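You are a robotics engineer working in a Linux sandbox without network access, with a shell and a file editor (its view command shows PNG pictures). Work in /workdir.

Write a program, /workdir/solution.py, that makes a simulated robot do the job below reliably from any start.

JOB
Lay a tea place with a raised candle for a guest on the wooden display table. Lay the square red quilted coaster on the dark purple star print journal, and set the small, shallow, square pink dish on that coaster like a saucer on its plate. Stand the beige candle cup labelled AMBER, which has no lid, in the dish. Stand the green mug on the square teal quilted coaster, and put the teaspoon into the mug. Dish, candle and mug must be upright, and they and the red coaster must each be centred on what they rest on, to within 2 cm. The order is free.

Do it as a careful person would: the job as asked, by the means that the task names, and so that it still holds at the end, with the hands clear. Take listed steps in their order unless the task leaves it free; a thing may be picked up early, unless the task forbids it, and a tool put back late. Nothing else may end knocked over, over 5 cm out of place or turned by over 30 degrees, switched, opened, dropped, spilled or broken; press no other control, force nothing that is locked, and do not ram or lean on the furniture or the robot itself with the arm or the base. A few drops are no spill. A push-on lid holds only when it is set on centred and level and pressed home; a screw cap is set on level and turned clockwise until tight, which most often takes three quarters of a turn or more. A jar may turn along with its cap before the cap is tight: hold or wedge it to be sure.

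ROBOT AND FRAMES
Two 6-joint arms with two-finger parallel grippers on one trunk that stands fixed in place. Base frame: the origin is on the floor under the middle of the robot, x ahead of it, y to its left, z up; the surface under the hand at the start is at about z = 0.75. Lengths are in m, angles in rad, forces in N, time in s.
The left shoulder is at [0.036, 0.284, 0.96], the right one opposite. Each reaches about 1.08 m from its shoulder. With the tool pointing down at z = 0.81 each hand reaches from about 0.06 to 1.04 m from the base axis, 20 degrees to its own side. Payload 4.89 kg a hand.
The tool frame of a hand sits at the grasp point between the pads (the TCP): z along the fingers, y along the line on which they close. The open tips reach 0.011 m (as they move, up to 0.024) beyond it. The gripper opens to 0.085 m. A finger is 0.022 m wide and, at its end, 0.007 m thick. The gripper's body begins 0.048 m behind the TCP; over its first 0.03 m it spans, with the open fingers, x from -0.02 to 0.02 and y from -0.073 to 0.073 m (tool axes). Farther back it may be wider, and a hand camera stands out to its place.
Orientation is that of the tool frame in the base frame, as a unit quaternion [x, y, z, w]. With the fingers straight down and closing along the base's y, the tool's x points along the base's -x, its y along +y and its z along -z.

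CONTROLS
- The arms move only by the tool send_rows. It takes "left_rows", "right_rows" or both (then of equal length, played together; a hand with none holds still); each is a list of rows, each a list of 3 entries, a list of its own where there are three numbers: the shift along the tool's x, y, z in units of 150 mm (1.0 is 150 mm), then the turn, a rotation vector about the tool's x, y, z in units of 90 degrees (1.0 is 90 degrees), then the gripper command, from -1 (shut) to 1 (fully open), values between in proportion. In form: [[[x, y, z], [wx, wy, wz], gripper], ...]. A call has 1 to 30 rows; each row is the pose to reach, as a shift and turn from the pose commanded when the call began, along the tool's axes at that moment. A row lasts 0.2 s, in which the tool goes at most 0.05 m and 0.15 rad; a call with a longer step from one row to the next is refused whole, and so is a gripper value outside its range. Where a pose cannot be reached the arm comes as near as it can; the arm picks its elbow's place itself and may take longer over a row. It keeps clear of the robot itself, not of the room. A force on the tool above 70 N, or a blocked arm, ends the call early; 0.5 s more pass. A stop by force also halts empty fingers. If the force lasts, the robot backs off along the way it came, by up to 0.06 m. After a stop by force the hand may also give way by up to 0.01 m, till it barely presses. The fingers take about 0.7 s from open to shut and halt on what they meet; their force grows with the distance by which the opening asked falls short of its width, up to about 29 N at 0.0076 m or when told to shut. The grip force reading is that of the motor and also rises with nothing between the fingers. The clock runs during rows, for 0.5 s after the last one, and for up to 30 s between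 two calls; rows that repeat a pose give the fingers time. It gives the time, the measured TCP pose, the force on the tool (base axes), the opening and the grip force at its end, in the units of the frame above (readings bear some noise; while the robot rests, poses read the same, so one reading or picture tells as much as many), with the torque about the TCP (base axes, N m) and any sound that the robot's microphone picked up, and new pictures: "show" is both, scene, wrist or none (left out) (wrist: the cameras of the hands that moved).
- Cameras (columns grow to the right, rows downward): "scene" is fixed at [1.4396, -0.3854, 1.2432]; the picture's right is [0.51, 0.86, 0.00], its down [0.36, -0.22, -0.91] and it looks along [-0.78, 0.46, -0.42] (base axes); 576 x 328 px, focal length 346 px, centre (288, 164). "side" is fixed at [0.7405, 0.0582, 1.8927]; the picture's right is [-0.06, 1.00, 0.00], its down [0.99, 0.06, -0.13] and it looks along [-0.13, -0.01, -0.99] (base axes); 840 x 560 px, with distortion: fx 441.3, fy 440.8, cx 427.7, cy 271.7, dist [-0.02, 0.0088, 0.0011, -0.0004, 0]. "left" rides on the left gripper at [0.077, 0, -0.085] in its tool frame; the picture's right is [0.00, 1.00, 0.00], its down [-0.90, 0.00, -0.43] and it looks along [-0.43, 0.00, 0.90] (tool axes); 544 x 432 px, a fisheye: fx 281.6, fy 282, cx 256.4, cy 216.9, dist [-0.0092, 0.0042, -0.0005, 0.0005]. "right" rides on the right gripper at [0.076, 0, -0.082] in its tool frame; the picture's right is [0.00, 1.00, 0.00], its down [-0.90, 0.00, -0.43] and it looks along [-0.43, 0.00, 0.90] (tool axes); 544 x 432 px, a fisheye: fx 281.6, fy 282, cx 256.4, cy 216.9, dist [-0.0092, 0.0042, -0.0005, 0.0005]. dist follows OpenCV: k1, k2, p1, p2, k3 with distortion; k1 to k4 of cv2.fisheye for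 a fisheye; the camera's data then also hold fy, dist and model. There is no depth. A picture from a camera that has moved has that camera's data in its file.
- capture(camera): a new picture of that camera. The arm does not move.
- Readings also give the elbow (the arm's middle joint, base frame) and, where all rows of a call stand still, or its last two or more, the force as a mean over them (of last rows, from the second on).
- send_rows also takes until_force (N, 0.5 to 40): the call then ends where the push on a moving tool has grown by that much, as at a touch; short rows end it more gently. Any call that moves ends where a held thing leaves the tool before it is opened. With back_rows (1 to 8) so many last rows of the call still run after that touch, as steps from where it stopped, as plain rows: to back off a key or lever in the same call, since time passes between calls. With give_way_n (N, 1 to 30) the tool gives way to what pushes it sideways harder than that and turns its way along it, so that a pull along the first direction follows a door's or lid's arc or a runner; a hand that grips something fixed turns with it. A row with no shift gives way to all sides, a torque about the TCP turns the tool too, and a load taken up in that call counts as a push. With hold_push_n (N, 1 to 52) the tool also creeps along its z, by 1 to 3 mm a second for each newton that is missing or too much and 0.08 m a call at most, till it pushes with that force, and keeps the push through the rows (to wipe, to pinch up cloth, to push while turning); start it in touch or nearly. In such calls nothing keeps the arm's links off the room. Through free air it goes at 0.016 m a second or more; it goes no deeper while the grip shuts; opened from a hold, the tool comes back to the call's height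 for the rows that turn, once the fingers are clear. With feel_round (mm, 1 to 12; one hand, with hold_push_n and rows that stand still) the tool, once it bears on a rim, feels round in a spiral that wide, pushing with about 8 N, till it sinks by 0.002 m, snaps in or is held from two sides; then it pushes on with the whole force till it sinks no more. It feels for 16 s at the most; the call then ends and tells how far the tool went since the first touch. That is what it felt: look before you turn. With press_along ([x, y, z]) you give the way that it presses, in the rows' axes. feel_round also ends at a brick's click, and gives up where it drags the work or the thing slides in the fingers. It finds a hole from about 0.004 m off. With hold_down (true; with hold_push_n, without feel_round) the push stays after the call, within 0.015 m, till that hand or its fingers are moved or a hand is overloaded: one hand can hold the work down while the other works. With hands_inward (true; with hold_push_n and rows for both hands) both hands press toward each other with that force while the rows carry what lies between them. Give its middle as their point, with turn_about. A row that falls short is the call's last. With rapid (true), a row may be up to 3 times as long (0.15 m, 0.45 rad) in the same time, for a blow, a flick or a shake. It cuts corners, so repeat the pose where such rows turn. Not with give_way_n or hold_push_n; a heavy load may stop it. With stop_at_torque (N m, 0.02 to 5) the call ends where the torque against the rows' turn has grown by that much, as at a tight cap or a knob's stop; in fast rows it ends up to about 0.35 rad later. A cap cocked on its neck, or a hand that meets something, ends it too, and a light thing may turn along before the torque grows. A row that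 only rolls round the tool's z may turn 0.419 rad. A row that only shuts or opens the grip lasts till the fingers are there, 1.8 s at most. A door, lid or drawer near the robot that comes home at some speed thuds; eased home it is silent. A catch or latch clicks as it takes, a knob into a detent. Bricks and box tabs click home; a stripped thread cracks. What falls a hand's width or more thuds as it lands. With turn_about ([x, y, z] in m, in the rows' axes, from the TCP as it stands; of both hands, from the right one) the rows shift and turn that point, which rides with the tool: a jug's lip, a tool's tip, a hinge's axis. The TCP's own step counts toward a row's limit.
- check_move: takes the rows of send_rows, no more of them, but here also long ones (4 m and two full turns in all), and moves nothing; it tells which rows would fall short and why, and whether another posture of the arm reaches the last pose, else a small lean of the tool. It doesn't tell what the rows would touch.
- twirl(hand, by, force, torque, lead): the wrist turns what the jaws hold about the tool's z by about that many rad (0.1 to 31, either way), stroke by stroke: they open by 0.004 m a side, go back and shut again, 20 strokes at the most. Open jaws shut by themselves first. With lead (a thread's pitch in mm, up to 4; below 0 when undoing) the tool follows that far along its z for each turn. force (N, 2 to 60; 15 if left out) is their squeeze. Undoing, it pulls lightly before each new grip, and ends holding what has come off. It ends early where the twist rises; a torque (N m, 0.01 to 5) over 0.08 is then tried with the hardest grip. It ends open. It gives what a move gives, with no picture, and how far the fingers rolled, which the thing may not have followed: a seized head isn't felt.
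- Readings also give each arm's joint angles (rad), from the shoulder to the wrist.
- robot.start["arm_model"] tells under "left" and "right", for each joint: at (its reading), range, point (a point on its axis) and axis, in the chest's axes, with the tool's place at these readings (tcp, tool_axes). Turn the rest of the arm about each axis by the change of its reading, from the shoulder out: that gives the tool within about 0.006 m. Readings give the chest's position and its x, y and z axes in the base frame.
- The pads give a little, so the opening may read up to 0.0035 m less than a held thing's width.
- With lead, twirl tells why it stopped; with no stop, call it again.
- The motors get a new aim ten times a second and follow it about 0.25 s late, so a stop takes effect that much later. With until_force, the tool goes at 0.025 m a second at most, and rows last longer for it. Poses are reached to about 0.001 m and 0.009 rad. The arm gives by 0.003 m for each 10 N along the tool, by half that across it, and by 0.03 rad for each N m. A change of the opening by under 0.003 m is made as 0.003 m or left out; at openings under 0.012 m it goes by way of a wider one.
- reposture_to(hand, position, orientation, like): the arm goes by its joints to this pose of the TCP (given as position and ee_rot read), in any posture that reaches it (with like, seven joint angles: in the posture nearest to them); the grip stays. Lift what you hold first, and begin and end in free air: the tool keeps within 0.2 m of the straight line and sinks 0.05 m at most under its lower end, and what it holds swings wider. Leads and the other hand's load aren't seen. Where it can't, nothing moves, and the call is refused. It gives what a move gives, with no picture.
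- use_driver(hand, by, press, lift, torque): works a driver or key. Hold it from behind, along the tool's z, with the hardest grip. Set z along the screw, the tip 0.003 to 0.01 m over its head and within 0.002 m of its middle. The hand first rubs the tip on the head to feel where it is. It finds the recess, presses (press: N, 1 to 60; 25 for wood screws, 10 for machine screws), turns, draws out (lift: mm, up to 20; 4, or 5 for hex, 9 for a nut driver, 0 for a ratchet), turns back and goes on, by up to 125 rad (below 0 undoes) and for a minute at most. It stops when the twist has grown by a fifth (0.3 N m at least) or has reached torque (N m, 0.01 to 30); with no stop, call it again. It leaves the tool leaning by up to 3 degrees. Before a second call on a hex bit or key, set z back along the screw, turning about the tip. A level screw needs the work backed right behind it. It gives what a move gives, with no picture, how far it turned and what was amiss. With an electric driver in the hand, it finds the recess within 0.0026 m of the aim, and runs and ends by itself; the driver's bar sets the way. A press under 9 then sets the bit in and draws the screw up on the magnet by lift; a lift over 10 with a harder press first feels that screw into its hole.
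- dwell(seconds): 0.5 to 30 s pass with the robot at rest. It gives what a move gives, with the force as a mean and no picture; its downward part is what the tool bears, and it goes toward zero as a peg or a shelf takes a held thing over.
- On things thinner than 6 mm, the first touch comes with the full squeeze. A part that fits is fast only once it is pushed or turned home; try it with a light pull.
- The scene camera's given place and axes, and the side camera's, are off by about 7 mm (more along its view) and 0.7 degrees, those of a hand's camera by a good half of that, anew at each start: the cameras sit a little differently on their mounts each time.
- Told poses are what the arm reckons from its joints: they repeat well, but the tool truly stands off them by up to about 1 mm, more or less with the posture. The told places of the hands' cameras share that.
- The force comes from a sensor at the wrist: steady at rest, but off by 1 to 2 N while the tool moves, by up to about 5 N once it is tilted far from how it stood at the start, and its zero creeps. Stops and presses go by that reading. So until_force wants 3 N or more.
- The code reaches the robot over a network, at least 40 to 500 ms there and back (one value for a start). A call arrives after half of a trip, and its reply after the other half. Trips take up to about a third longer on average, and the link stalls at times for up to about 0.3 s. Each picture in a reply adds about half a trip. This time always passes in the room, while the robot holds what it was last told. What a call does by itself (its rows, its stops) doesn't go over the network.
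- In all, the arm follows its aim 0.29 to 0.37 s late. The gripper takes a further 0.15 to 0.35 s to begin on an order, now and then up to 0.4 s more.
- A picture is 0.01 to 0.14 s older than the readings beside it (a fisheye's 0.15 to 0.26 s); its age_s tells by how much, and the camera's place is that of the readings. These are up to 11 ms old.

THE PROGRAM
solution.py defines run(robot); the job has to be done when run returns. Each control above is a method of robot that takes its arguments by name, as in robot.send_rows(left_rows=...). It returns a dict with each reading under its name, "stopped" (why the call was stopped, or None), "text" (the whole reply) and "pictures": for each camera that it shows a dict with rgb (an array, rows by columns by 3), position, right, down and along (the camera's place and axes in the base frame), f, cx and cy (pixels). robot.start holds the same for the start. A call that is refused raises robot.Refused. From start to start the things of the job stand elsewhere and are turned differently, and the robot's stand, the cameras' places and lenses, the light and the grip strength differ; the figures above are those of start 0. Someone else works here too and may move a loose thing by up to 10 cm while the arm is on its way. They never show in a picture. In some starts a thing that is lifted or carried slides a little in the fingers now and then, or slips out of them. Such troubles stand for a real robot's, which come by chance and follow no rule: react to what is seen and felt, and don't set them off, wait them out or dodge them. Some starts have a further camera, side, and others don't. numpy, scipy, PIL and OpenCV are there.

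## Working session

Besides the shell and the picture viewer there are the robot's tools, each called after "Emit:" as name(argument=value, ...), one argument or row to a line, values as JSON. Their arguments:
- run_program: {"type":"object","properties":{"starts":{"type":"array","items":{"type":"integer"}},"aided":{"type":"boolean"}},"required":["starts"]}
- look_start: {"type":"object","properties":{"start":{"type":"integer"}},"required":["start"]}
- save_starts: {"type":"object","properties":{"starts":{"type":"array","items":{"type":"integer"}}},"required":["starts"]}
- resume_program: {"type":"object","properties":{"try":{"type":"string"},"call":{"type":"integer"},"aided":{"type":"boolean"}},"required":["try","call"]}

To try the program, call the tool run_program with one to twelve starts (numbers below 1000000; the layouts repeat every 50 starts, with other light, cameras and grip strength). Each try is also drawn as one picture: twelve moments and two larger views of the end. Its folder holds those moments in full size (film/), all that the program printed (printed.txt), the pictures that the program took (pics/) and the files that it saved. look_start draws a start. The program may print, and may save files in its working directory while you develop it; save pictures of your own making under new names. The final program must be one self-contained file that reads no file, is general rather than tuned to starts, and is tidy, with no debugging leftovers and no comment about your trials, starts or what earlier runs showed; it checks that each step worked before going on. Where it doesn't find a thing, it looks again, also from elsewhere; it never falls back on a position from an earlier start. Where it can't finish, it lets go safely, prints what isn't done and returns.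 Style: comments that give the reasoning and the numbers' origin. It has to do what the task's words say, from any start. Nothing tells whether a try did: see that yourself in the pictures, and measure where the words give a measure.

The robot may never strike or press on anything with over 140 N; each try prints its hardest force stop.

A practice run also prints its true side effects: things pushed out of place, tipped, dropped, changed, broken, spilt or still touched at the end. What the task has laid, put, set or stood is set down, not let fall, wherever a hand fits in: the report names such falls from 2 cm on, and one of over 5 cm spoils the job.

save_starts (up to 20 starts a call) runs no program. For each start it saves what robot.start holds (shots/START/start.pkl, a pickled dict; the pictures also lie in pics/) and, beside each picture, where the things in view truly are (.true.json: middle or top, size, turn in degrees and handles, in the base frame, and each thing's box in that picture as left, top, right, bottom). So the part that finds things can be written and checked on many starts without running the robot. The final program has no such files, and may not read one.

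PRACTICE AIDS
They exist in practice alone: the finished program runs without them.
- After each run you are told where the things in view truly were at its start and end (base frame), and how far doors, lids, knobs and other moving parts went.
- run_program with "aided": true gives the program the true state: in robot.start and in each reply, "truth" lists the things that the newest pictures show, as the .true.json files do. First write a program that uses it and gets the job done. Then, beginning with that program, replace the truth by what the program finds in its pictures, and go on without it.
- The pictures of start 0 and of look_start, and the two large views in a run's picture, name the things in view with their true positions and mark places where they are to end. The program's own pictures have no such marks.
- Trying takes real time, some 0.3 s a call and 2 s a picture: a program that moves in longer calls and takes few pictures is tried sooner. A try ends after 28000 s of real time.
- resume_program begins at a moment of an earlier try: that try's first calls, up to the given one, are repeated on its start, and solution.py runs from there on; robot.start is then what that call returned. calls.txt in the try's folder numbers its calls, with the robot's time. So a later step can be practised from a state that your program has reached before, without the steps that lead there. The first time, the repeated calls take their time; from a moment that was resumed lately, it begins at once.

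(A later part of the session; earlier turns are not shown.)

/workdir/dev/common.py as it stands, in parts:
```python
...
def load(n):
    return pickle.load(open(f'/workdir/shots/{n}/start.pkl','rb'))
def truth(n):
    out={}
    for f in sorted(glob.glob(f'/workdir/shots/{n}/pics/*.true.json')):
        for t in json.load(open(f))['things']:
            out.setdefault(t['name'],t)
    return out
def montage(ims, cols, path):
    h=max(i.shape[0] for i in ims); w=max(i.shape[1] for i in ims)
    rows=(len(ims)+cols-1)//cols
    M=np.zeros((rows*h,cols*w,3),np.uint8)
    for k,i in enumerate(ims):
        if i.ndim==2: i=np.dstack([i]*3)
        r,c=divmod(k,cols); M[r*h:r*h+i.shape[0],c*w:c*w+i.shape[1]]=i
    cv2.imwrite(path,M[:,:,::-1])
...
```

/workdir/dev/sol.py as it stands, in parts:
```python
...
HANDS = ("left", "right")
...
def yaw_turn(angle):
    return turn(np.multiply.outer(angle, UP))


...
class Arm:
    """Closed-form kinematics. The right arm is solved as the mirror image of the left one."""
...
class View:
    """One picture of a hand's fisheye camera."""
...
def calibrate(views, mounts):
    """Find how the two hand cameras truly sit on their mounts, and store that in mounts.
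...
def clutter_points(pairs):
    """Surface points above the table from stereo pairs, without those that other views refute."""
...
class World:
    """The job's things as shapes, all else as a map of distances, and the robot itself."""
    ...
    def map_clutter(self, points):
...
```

```bash
cd /workdir; cat runs/007_start34/log.txt; ls runs/007_start27 runs/007_start27/pics | head -60; cat runs/007_start27/log.txt; cat dev/mont.py; cat shots/27/pics/000_side.true.json | head -c 2500
```

```text
left (0.53, 0.1, 0.99, -90, 0) 0.089
left (0.5, 0.12, 0.99, 95, 0) 0.089
left (0.72, 0.06, 1.06, -25, 15) 0.023
runs/007_start27:
calls.txt
film
film.png
log.txt
pics
printed.txt
solution.py
survey.pkl

runs/007_start27/pics:
000_left.json
000_left.png
000_right.json
000_right.png
000_scene.json
000_scene.png
000_side.json
000_side.png
002_left.json
002_left.png
003_right.json
003_right.png
006_left.json
006_left.png
007_right.json
007_right.png
009_left.json
009_left.png
011_right.json
011_right.png
013_left.json
013_left.png
014_right.json
014_right.png
018_left.json
018_left.png
021_left.json
021_left.png
024_left.json
024_left.png
026_left.json
026_left.png
029_left.json
029_left.png
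031_left.json
031_left.png
035_right.json
035_right.png
038_right.json
038_right.png
041_right.json
041_right.png
043_right.json
043_right.png
046_right.json
046_right.png
048_right.json
048_right.png
left (0.53, 0.1, 0.99, -90, 0) 0.089
left (0.5, 0.12, 0.99, 95, 0) 0.089
left (0.72, 0.06, 1.06, -25, 15) 0.091
right (0.53, 0.0, 0.99, -100, 0) 0.089
right (0.5, -0.02, 0.99, 70, 0) 0.089
right (0.8, 0.0, 1.06, -20, 10) 0.089
import sys
from common import *
run=sorted(glob.glob(f'/workdir/runs/{int(sys.argv[1]):03d}_*'))[0]
fs=[sorted(glob.glob(f'{run}/pics/{int(a):03d}_*.png'))[0] for a in sys.argv[3:]] if len(sys.argv)>3 else [f for f in sorted(glob.glob(run+'/pics/*.png')) if '/000_' not in f]
montage([label(cv2.imread(f)[:,:,::-1],os.path.basename(f)[:-4]) for f in fs],int(sys.argv[2]),'/workdir/view/a.png')
{"time_s": 0.0, "things": [{"name": "quilted blossom print coaster", "centre": [0.439, 0.211, 0.752], "size": [0.14, 0.14, 0.005], "yaw": -14.0, "tilt": 0, "foot_top_z": [0.75, 0.755], "box": [317, 305, 383, 372]}, {"name": "cloth-bound star print journal", "centre": [0.693, 0.175, 0.758], "size": [0.13, 0.18, 0.016], "yaw": -176.0, "tilt": 0, "foot_top_z": [0.75, 0.766], "box": [326, 208, 403, 266]}, {"name": "pin dish", "centre": [0.997, -0.018, 0.761], "size": [0.08, 0.08, 0.022], "yaw": -150.0, "tilt": 0, "foot_top_z": [0.75, 0.772], "box": [420, 95, 463, 139]}, {"name": "scented candle", "centre": [1.073, 0.113, 0.794], "size": [0.068, 0.068, 0.088], "yaw": 40.0, "tilt": 0, "foot_top_z": [0.75, 0.838], "box": [373, 59, 403, 101]}, {"name": "mug", "centre": [0.82, -0.038, 0.797], "size": [0.116, 0.078, 0.095], "yaw": -90.0, "tilt": 0, "foot_top_z": [0.75, 0.845], "handles": [[0.82, -0.092, 0.805]], "box": [427, 162, 474, 202]}, {"name": "quilted tiger print coaster",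 "centre": [0.43, 0.021, 0.752], "size": [0.14, 0.14, 0.005], "yaw": -88.0, "tilt": 0, "foot_top_z": [0.75, 0.755], "box": [398, 313, 455, 370]}, {"name": "teaspoon", "centre": [0.437, -0.231, 0.757], "size": [0.14, 0.029, 0.014], "yaw": -143.0, "tilt": 0, "foot_top_z": [0.75, 0.764], "handles": [[0.452, -0.219, 0.757]], "box": [509, 316, 545, 362]}, {"name": "ticket roll", "centre": [0.7, -0.1, 0.778], "size": [0.06, 0.06, 0.056], "yaw": -90.0, "tilt": 0, "foot_top_z": [0.75, 0.806], "box": [462, 219, 489, 246]}, {"name": "thank-you card", "centre": [0.69, -0.25, 0.75], "size": [0.09, 0.12, 0.001], "yaw": -88.0, "tilt": 0, "foot_top_z": [0.75, 0.751], "box": [514, 214, 550, 263]}, {"name": "thank-you card", "centre": [0.69, -0.36, 0.75], "size": [0.09, 0.12, 0.001], "yaw": -92.0, "tilt": 0, "foot_top_z": [0.75, 0.751], "box": [558, 214, 593, 248]}, {"name": "security tag pin", "centre": [0.815, -0.342, 0.765], "size": [0.018, 0.018, 0.013], "yaw": -90.0, "tilt": 0, "foot_top_z": [0.758, 0.771], "box": [567, 184, 574, 191]}, {"name": "folded orange grove print pyjama shorts", "centre": [0.516, 0.449, 0.802], "size": [0.269, 0.214, 0.021], "yaw": -92.0, "tilt": 0, "foot_top_z": [0.792, 0.813], "box": [189, 260, 308, 357]}, {"name": "security tag", "centre": [0.815, -0.35, 0.76], "size": [0.056, 0.028, 0.013], "yaw": -90.0, "tilt": 0, "foot_top_z": [0.754, 0.767], "box": [560, 183, 584, 194]}, {"name": "folded orange grove print pyjama shorts", "centre": [0.511, 0.446, 0.781], "size": [0.269,
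```

View /workdir/start0/pics/000_scene.png

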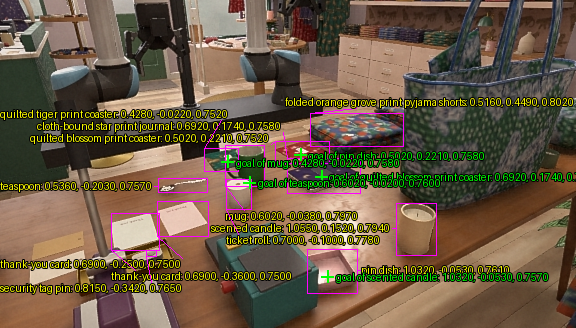

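View /workdir/start0/pics/000_side.png

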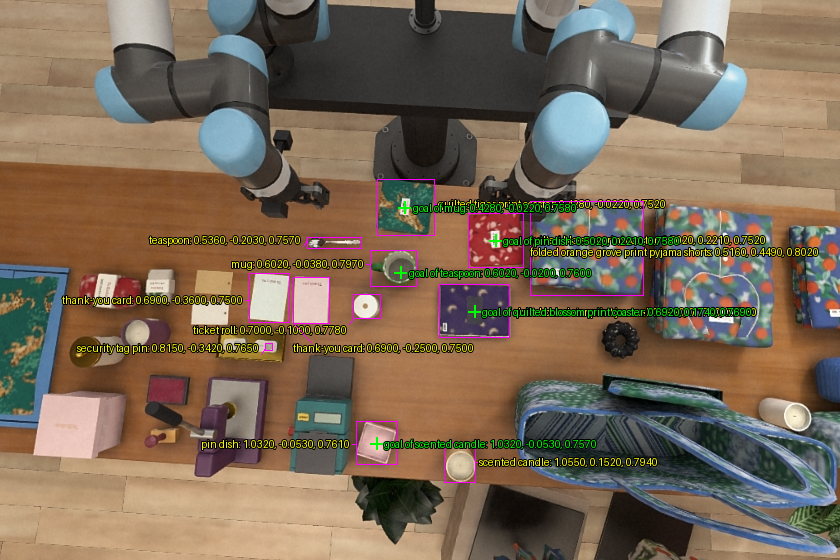

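```bash
cd /workdir/dev; cat > mapview.py <<'E'
import sys,time
from common import *
import sol
from sol import *
def load_survey(path):
    start,pairs=pickle.load(open(path,'rb')); mounts={h:np.eye(4) for h in HANDS}
    pairs=[[View(*a,mounts) for a in p] for p in pairs]
    return start,pairs,mounts
def hmap(w,n=None):
    h=w.heights
    im=cv2.applyColorMap(np.uint8(np.clip(np.sqrt(h/0.45)*255,0,255)),cv2.COLORMAP_TURBO)[:,:,::-1]
    im=cv2.resize(im,None,fx=4,fy=4,interpolation=cv2.INTER_NEAREST).copy()
    if n is not None:
        for k,t in truth(n).items():
            c=t['centre']; s=t['size']
            R=yaw_turn(np.radians(t['yaw']))
            P=np.array([[a*s[0]/2,b*s[1]/2,0] for a,b in ((1,1),(1,-1),(-1,-1),(-1,1))])@R.T+c
            q=((P[:,:2]-w.patch.low)/w.CELL+0.5)*4
            cv2.polylines(im,[np.int32(q[:,::-1])],True,(255,255,255),1)
    return im
if __name__=='__main__':
    start,pairs,mounts=load_survey(sys.argv[1])
    w=World({h:Arm(h,start) for h in HANDS}); ims=[]
    t=time.time(); w.map_clutter(clutter_points(pairs[:4])); print(time.time()-t); ims.append(hmap(w,int(sys.argv[2])))
    print(calibrate([v for p in pairs for v in p],mounts))
    t=time.time(); w.map_clutter(clutter_points(pairs)); print(time.time()-t); ims.append(hmap(w,int(sys.argv[2])))
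    montage(ims,2,'/workdir/view/b.png')
    montage([cv2.resize(np.uint8(p[0].rgb*(0.5+0.5*p[0].valid[...,None])),None,fx=0.7,fy=0.7) for p in pairs],4,'/workdir/view/a.png')
E
python3 mapview.py ../runs/007_start27/survey.pkl 27
```

```text
1.3720343112945557Traceback (most recent call last):
  File "/workdir/dev/mapview.py", line 24, in <module>
    t=time.time(); w.map_clutter(clutter_points(pairs[:4])); print(time.time()-t); ims.append(hmap(w,int(sys.argv[2])))
                                                                                              ~~~~^^^^^^^^^^^^^^^^^^^^
  File "/workdir/dev/mapview.py", line 15, in hmap
    c=t['centre']; s=t['size']
                     ~^^^^^^^^
KeyError: 'size'
```

View /workdir/view/a.png

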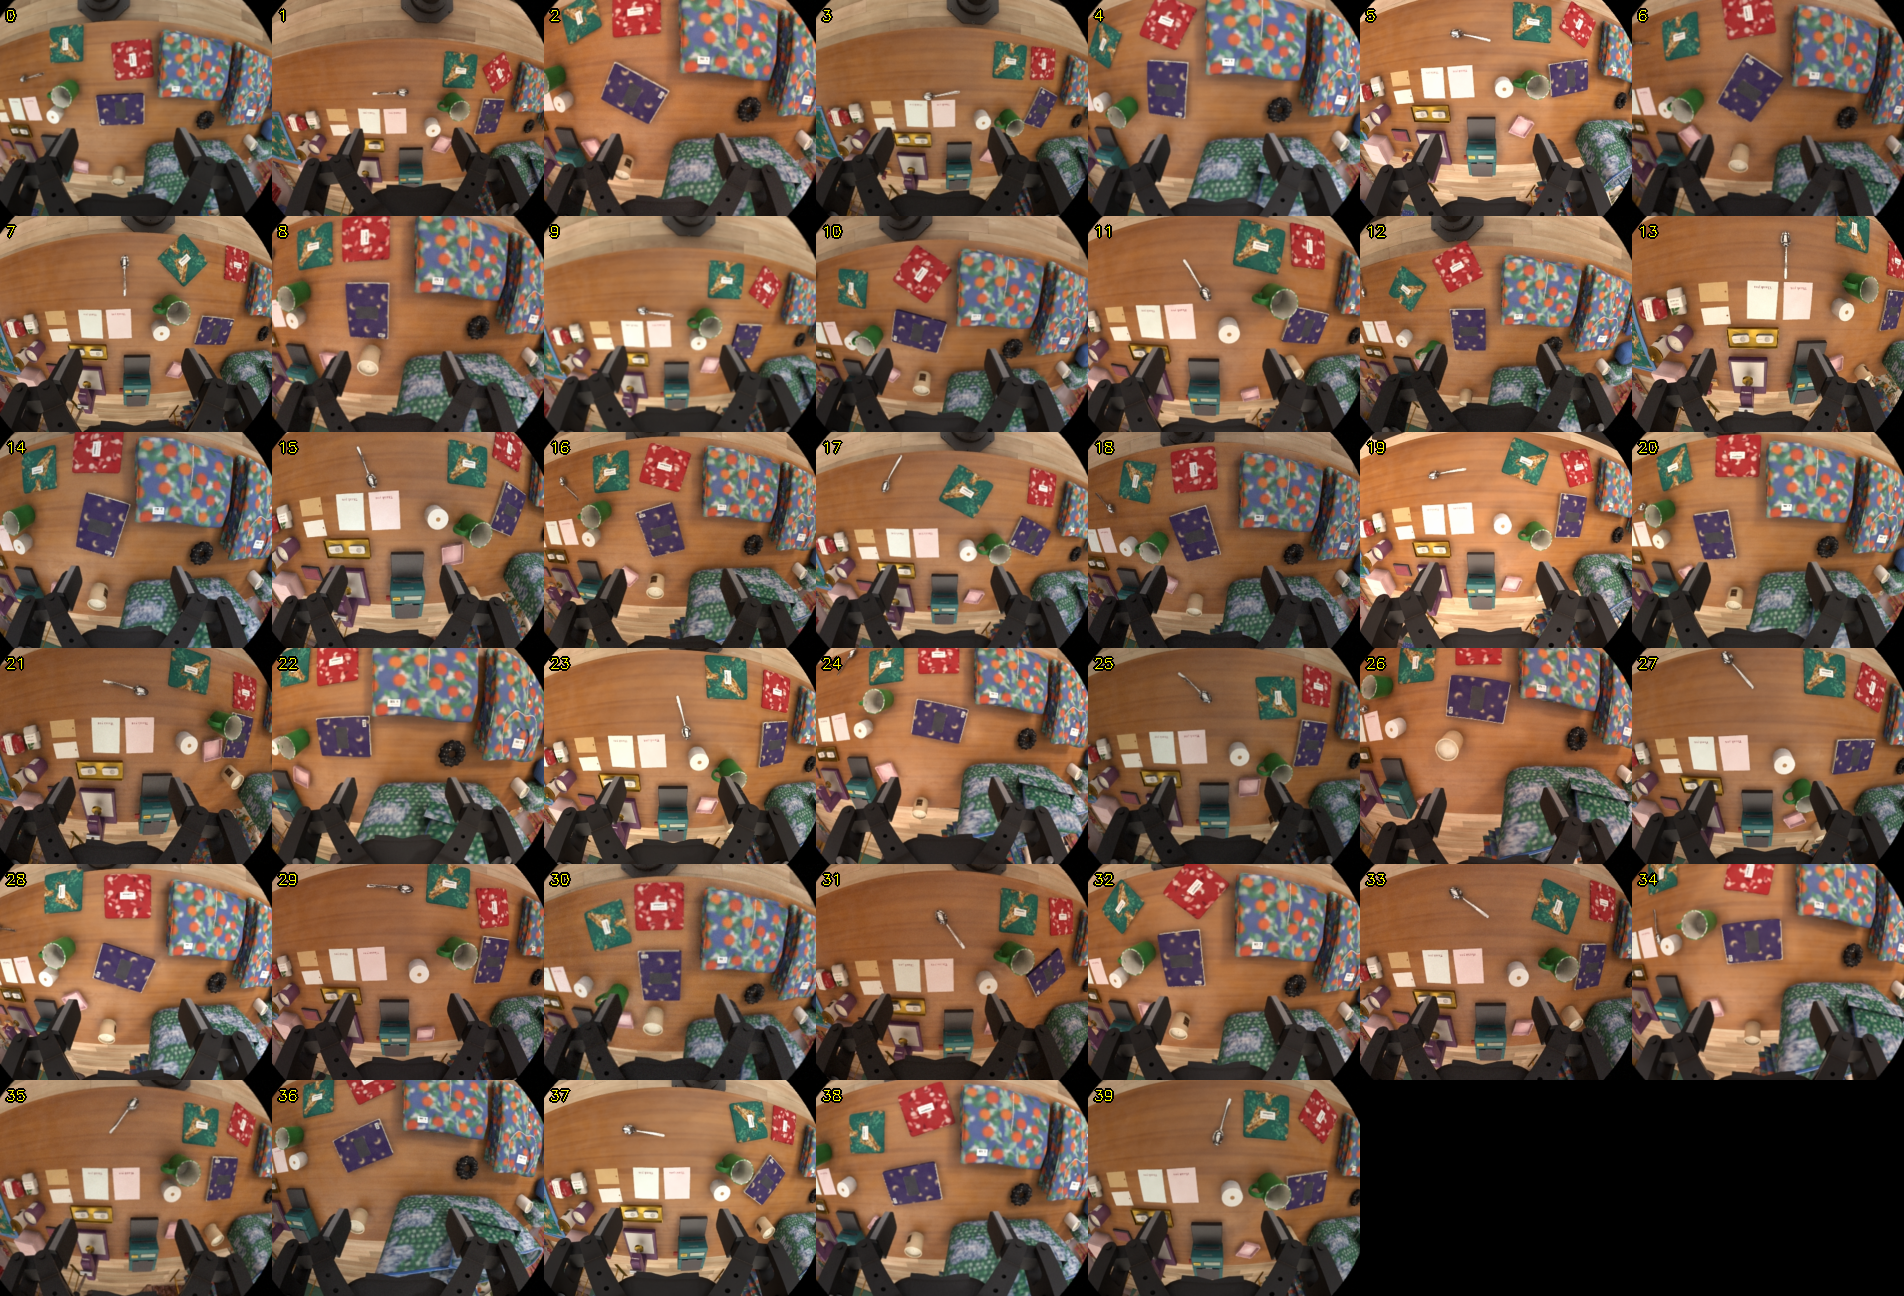

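View /workdir/view/b.png

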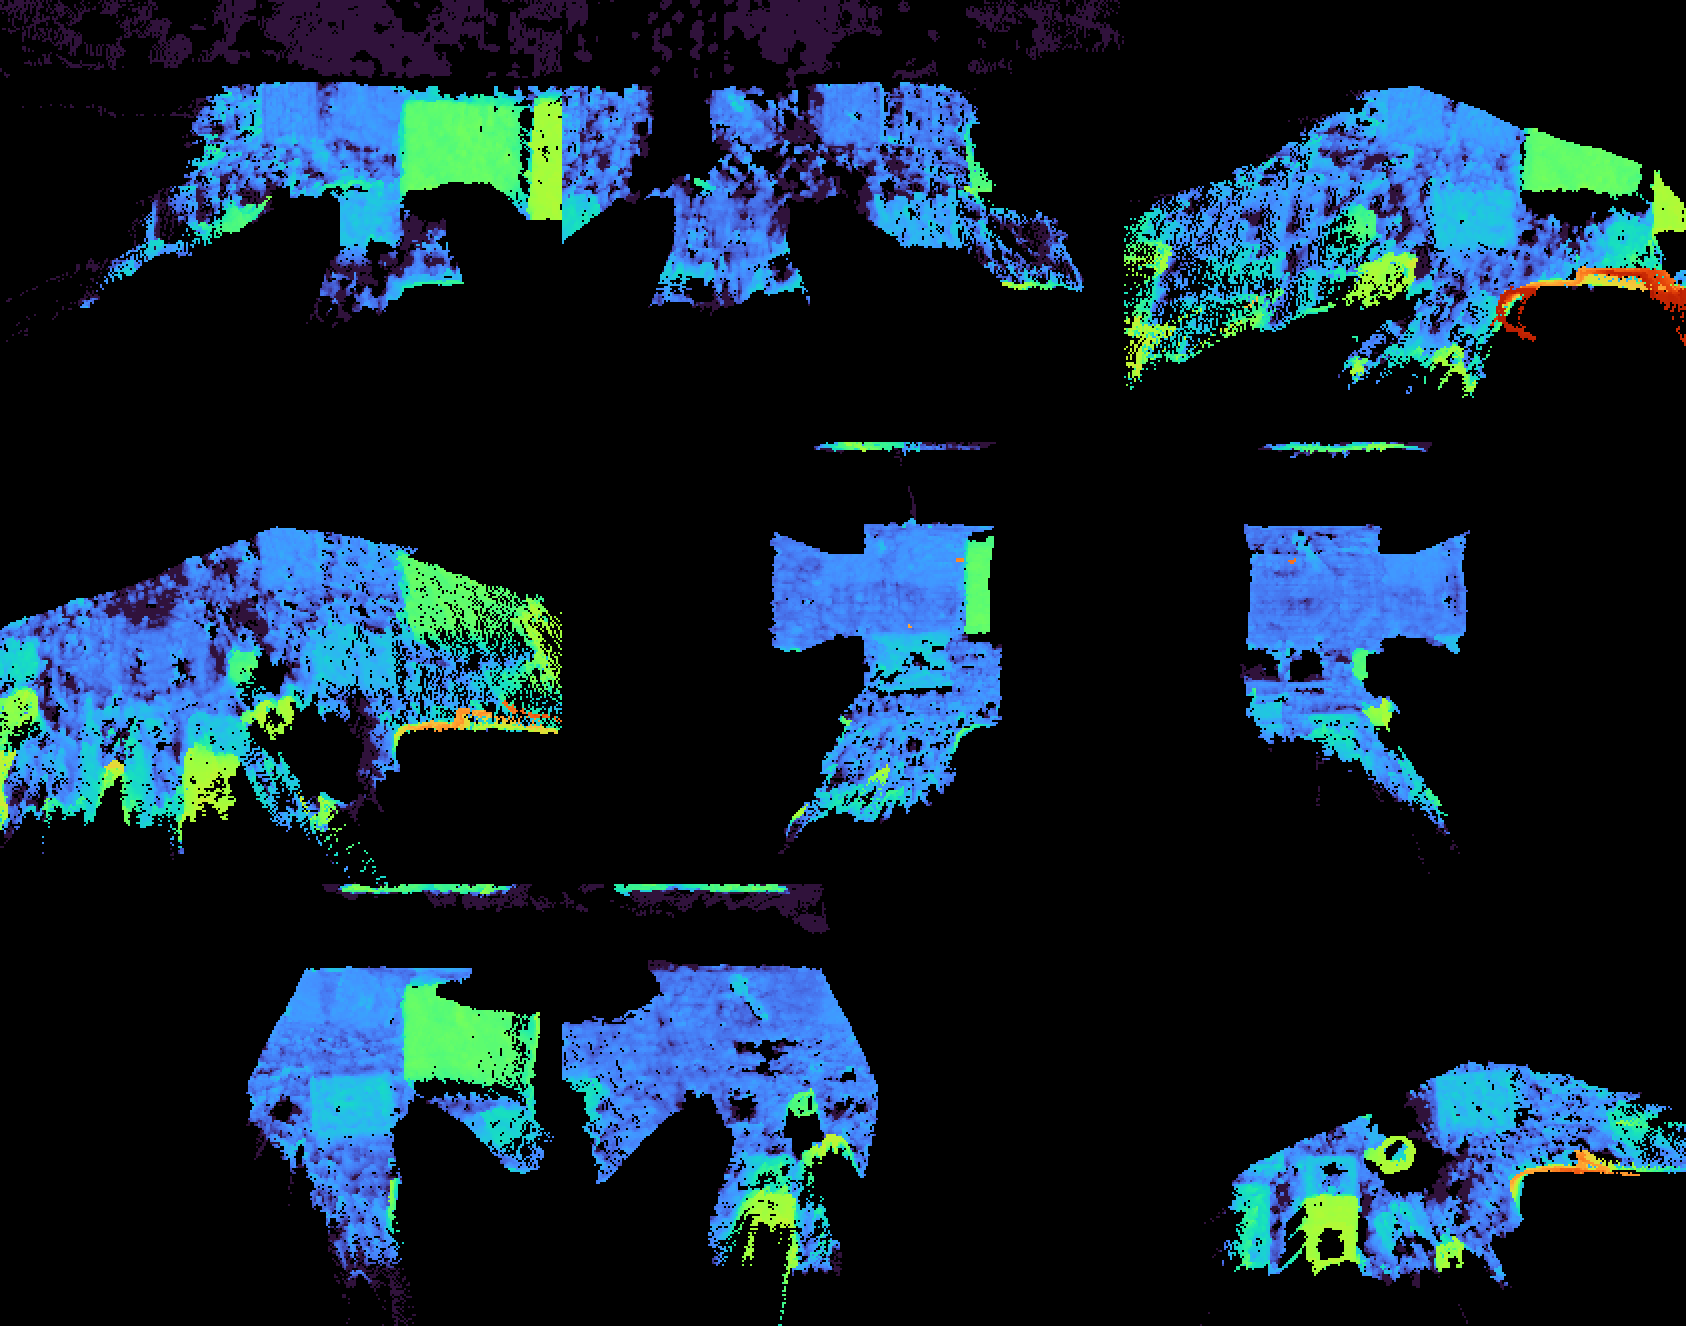

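```bash
cd /workdir/dev; sed -i "s/            c=t\['centre'\]; s=t\['size'\]/            if 'size' not in t or 'yaw' not in t or 'centre' not in t: continue\n            c=t['centre']; s=t['size']/" mapview.py; python3 mapview.py ../runs/007_start27/survey.pkl 27
```

```text
1.3457250595092773
8567
4.854867219924927
```

View /workdir/view/a.png

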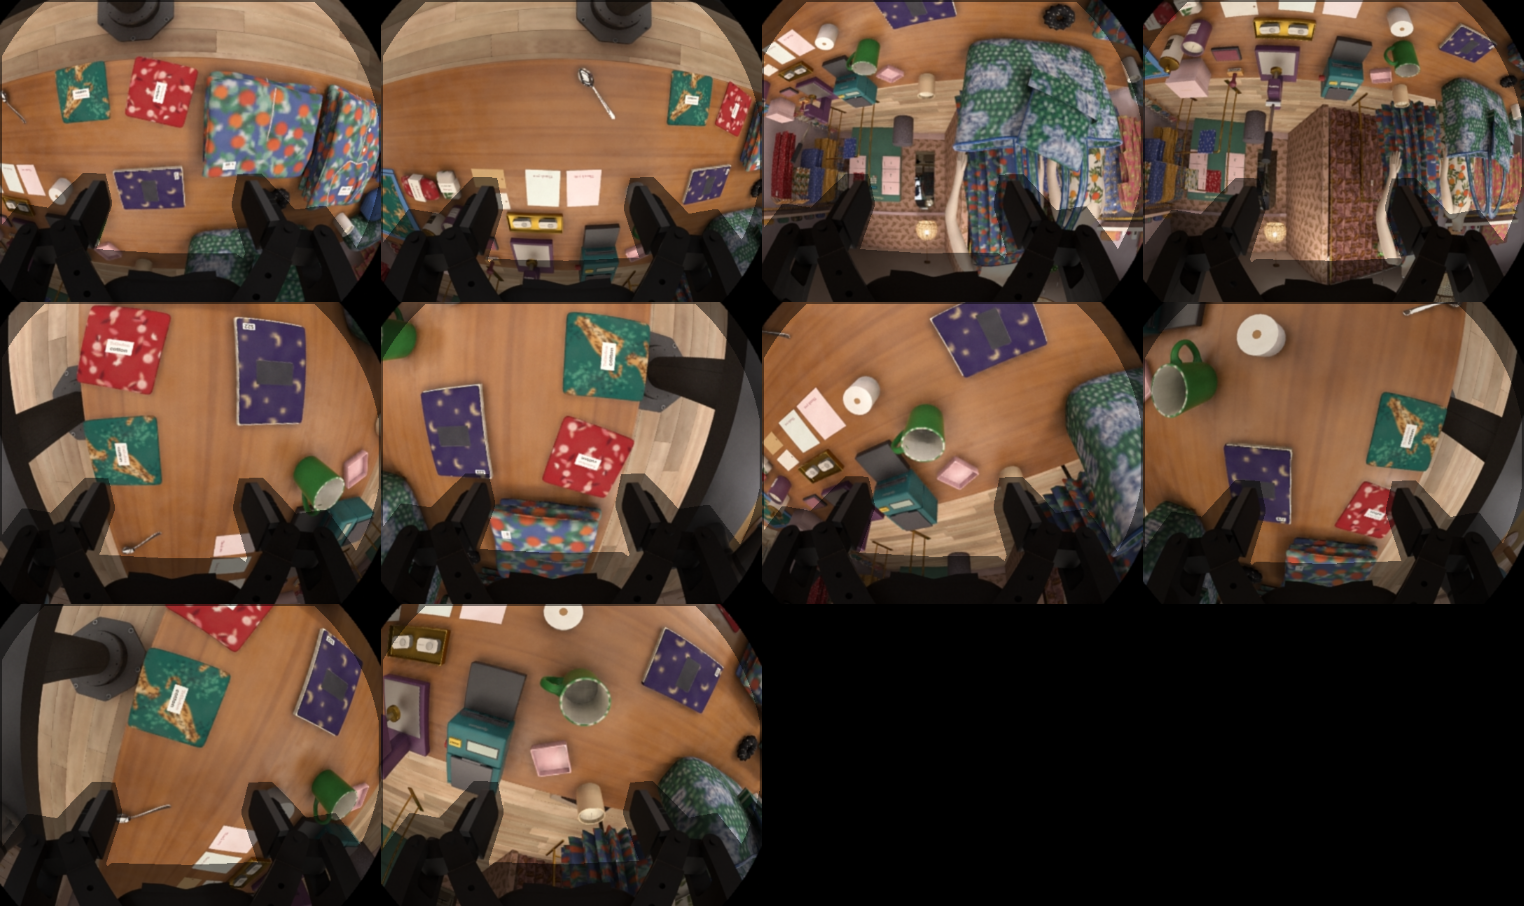

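View /workdir/view/b.png

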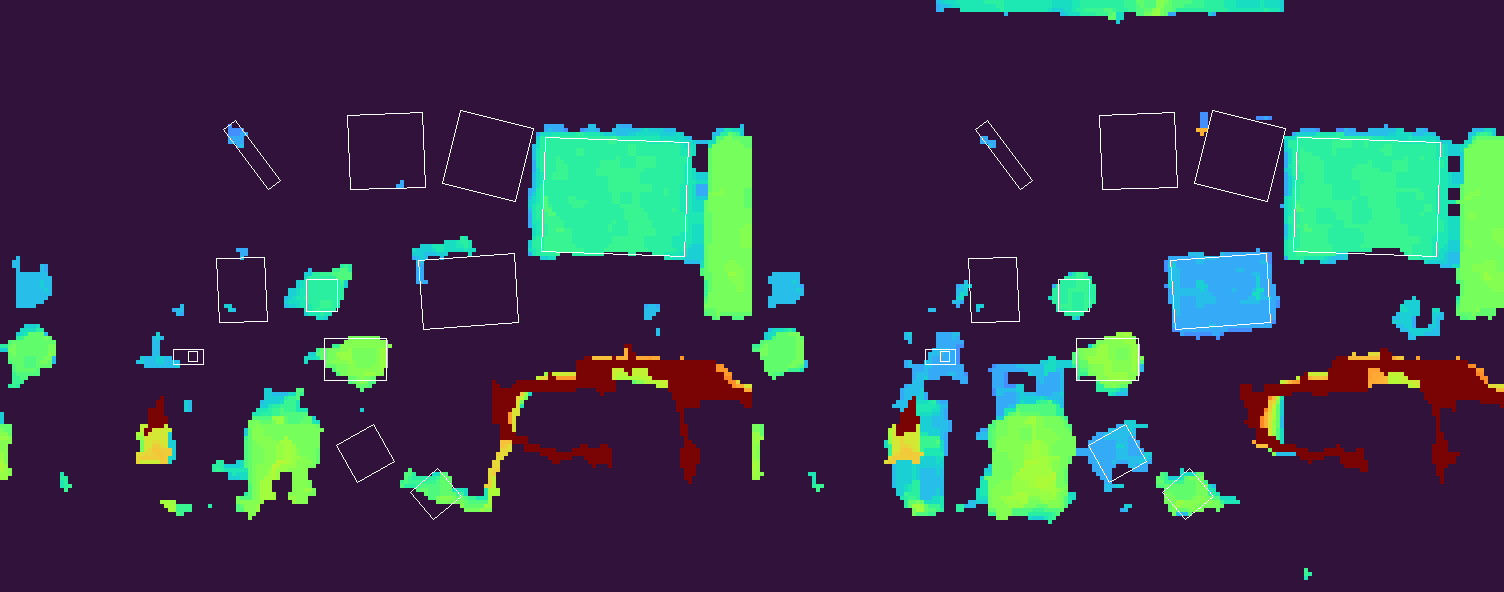

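```bash
cd /workdir/dev; cat > closeups.py <<'E'
from common import *
import glob
for r in (3,5):
    d=sorted(glob.glob(f'/workdir/runs/{r:03d}_*'))[0]
    print(d,[os.path.basename(f)[:-4] for f in sorted(glob.glob(d+'/pics/*.png'))])
E
python3 closeups.py; python3 mont.py 3 4; cat ../runs/003_start3/solution.py | head -60
```

```text
/workdir/runs/003_start3 ['000_left', '000_right', '000_scene', '000_side', '004_left', '006_left', '008_left', '011_left', '014_left', '018_left', '019_scene', '021_left', '022_scene']
/workdir/runs/005_start8 ['000_left', '000_right', '000_scene', '000_side', '004_right', '008_right', '012_right', '015_right', '019_right', '026_right', '028_right', '033_right', '035_right', '042_left', '045_left', '050_left']
import sys,os
sys.path.insert(0,'/workdir/dev')
from xlib import *
def run(robot):
    print(os.getcwd(), [a for a in dir(robot) if not a.startswith('_')])
    x=X(robot); T=x.truth(); print(T.keys())
    x.mv('right',[0.5,-0.35,1.1])
    c=np.array(T['quilted blossom print coaster']['centre']); yaw=np.radians(T['quilted blossom print coaster']['yaw'])
    for name in ['pin dish','scented candle','mug','quilted blossom print coaster']:
        p=np.array(T[name]['centre'])
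        x.mv('left',[p[0],p[1],0.93],down(0))
        print(x.last['text'])
        r=x.cap('left'); print(r['text'], r.keys())
    x.grip('left',0.06)
    x.mv('left',[c[0],c[1],0.79],down(0))
    x.cap('left')
    x.rel('left',[0,0,-0.04],until_force=5,step=0.004)
    print(x.last['text'])
    x.last=robot.send_rows(left_rows=[[[0,0,0],[0,0,0],x.g['left']]]*3+[[[0,0,0],[0,0,0],-1]]*10,hold_push_n=8); x.g['left']=-1; x.rep('left')
    print(x.last['text'])
    x.cap('left');x.cap('scene')
    x.rel('left',[0,0,0.05])
    x.cap('left');r=x.cap('scene'); print(x.truth(r)['quilted blossom print coaster'])
```

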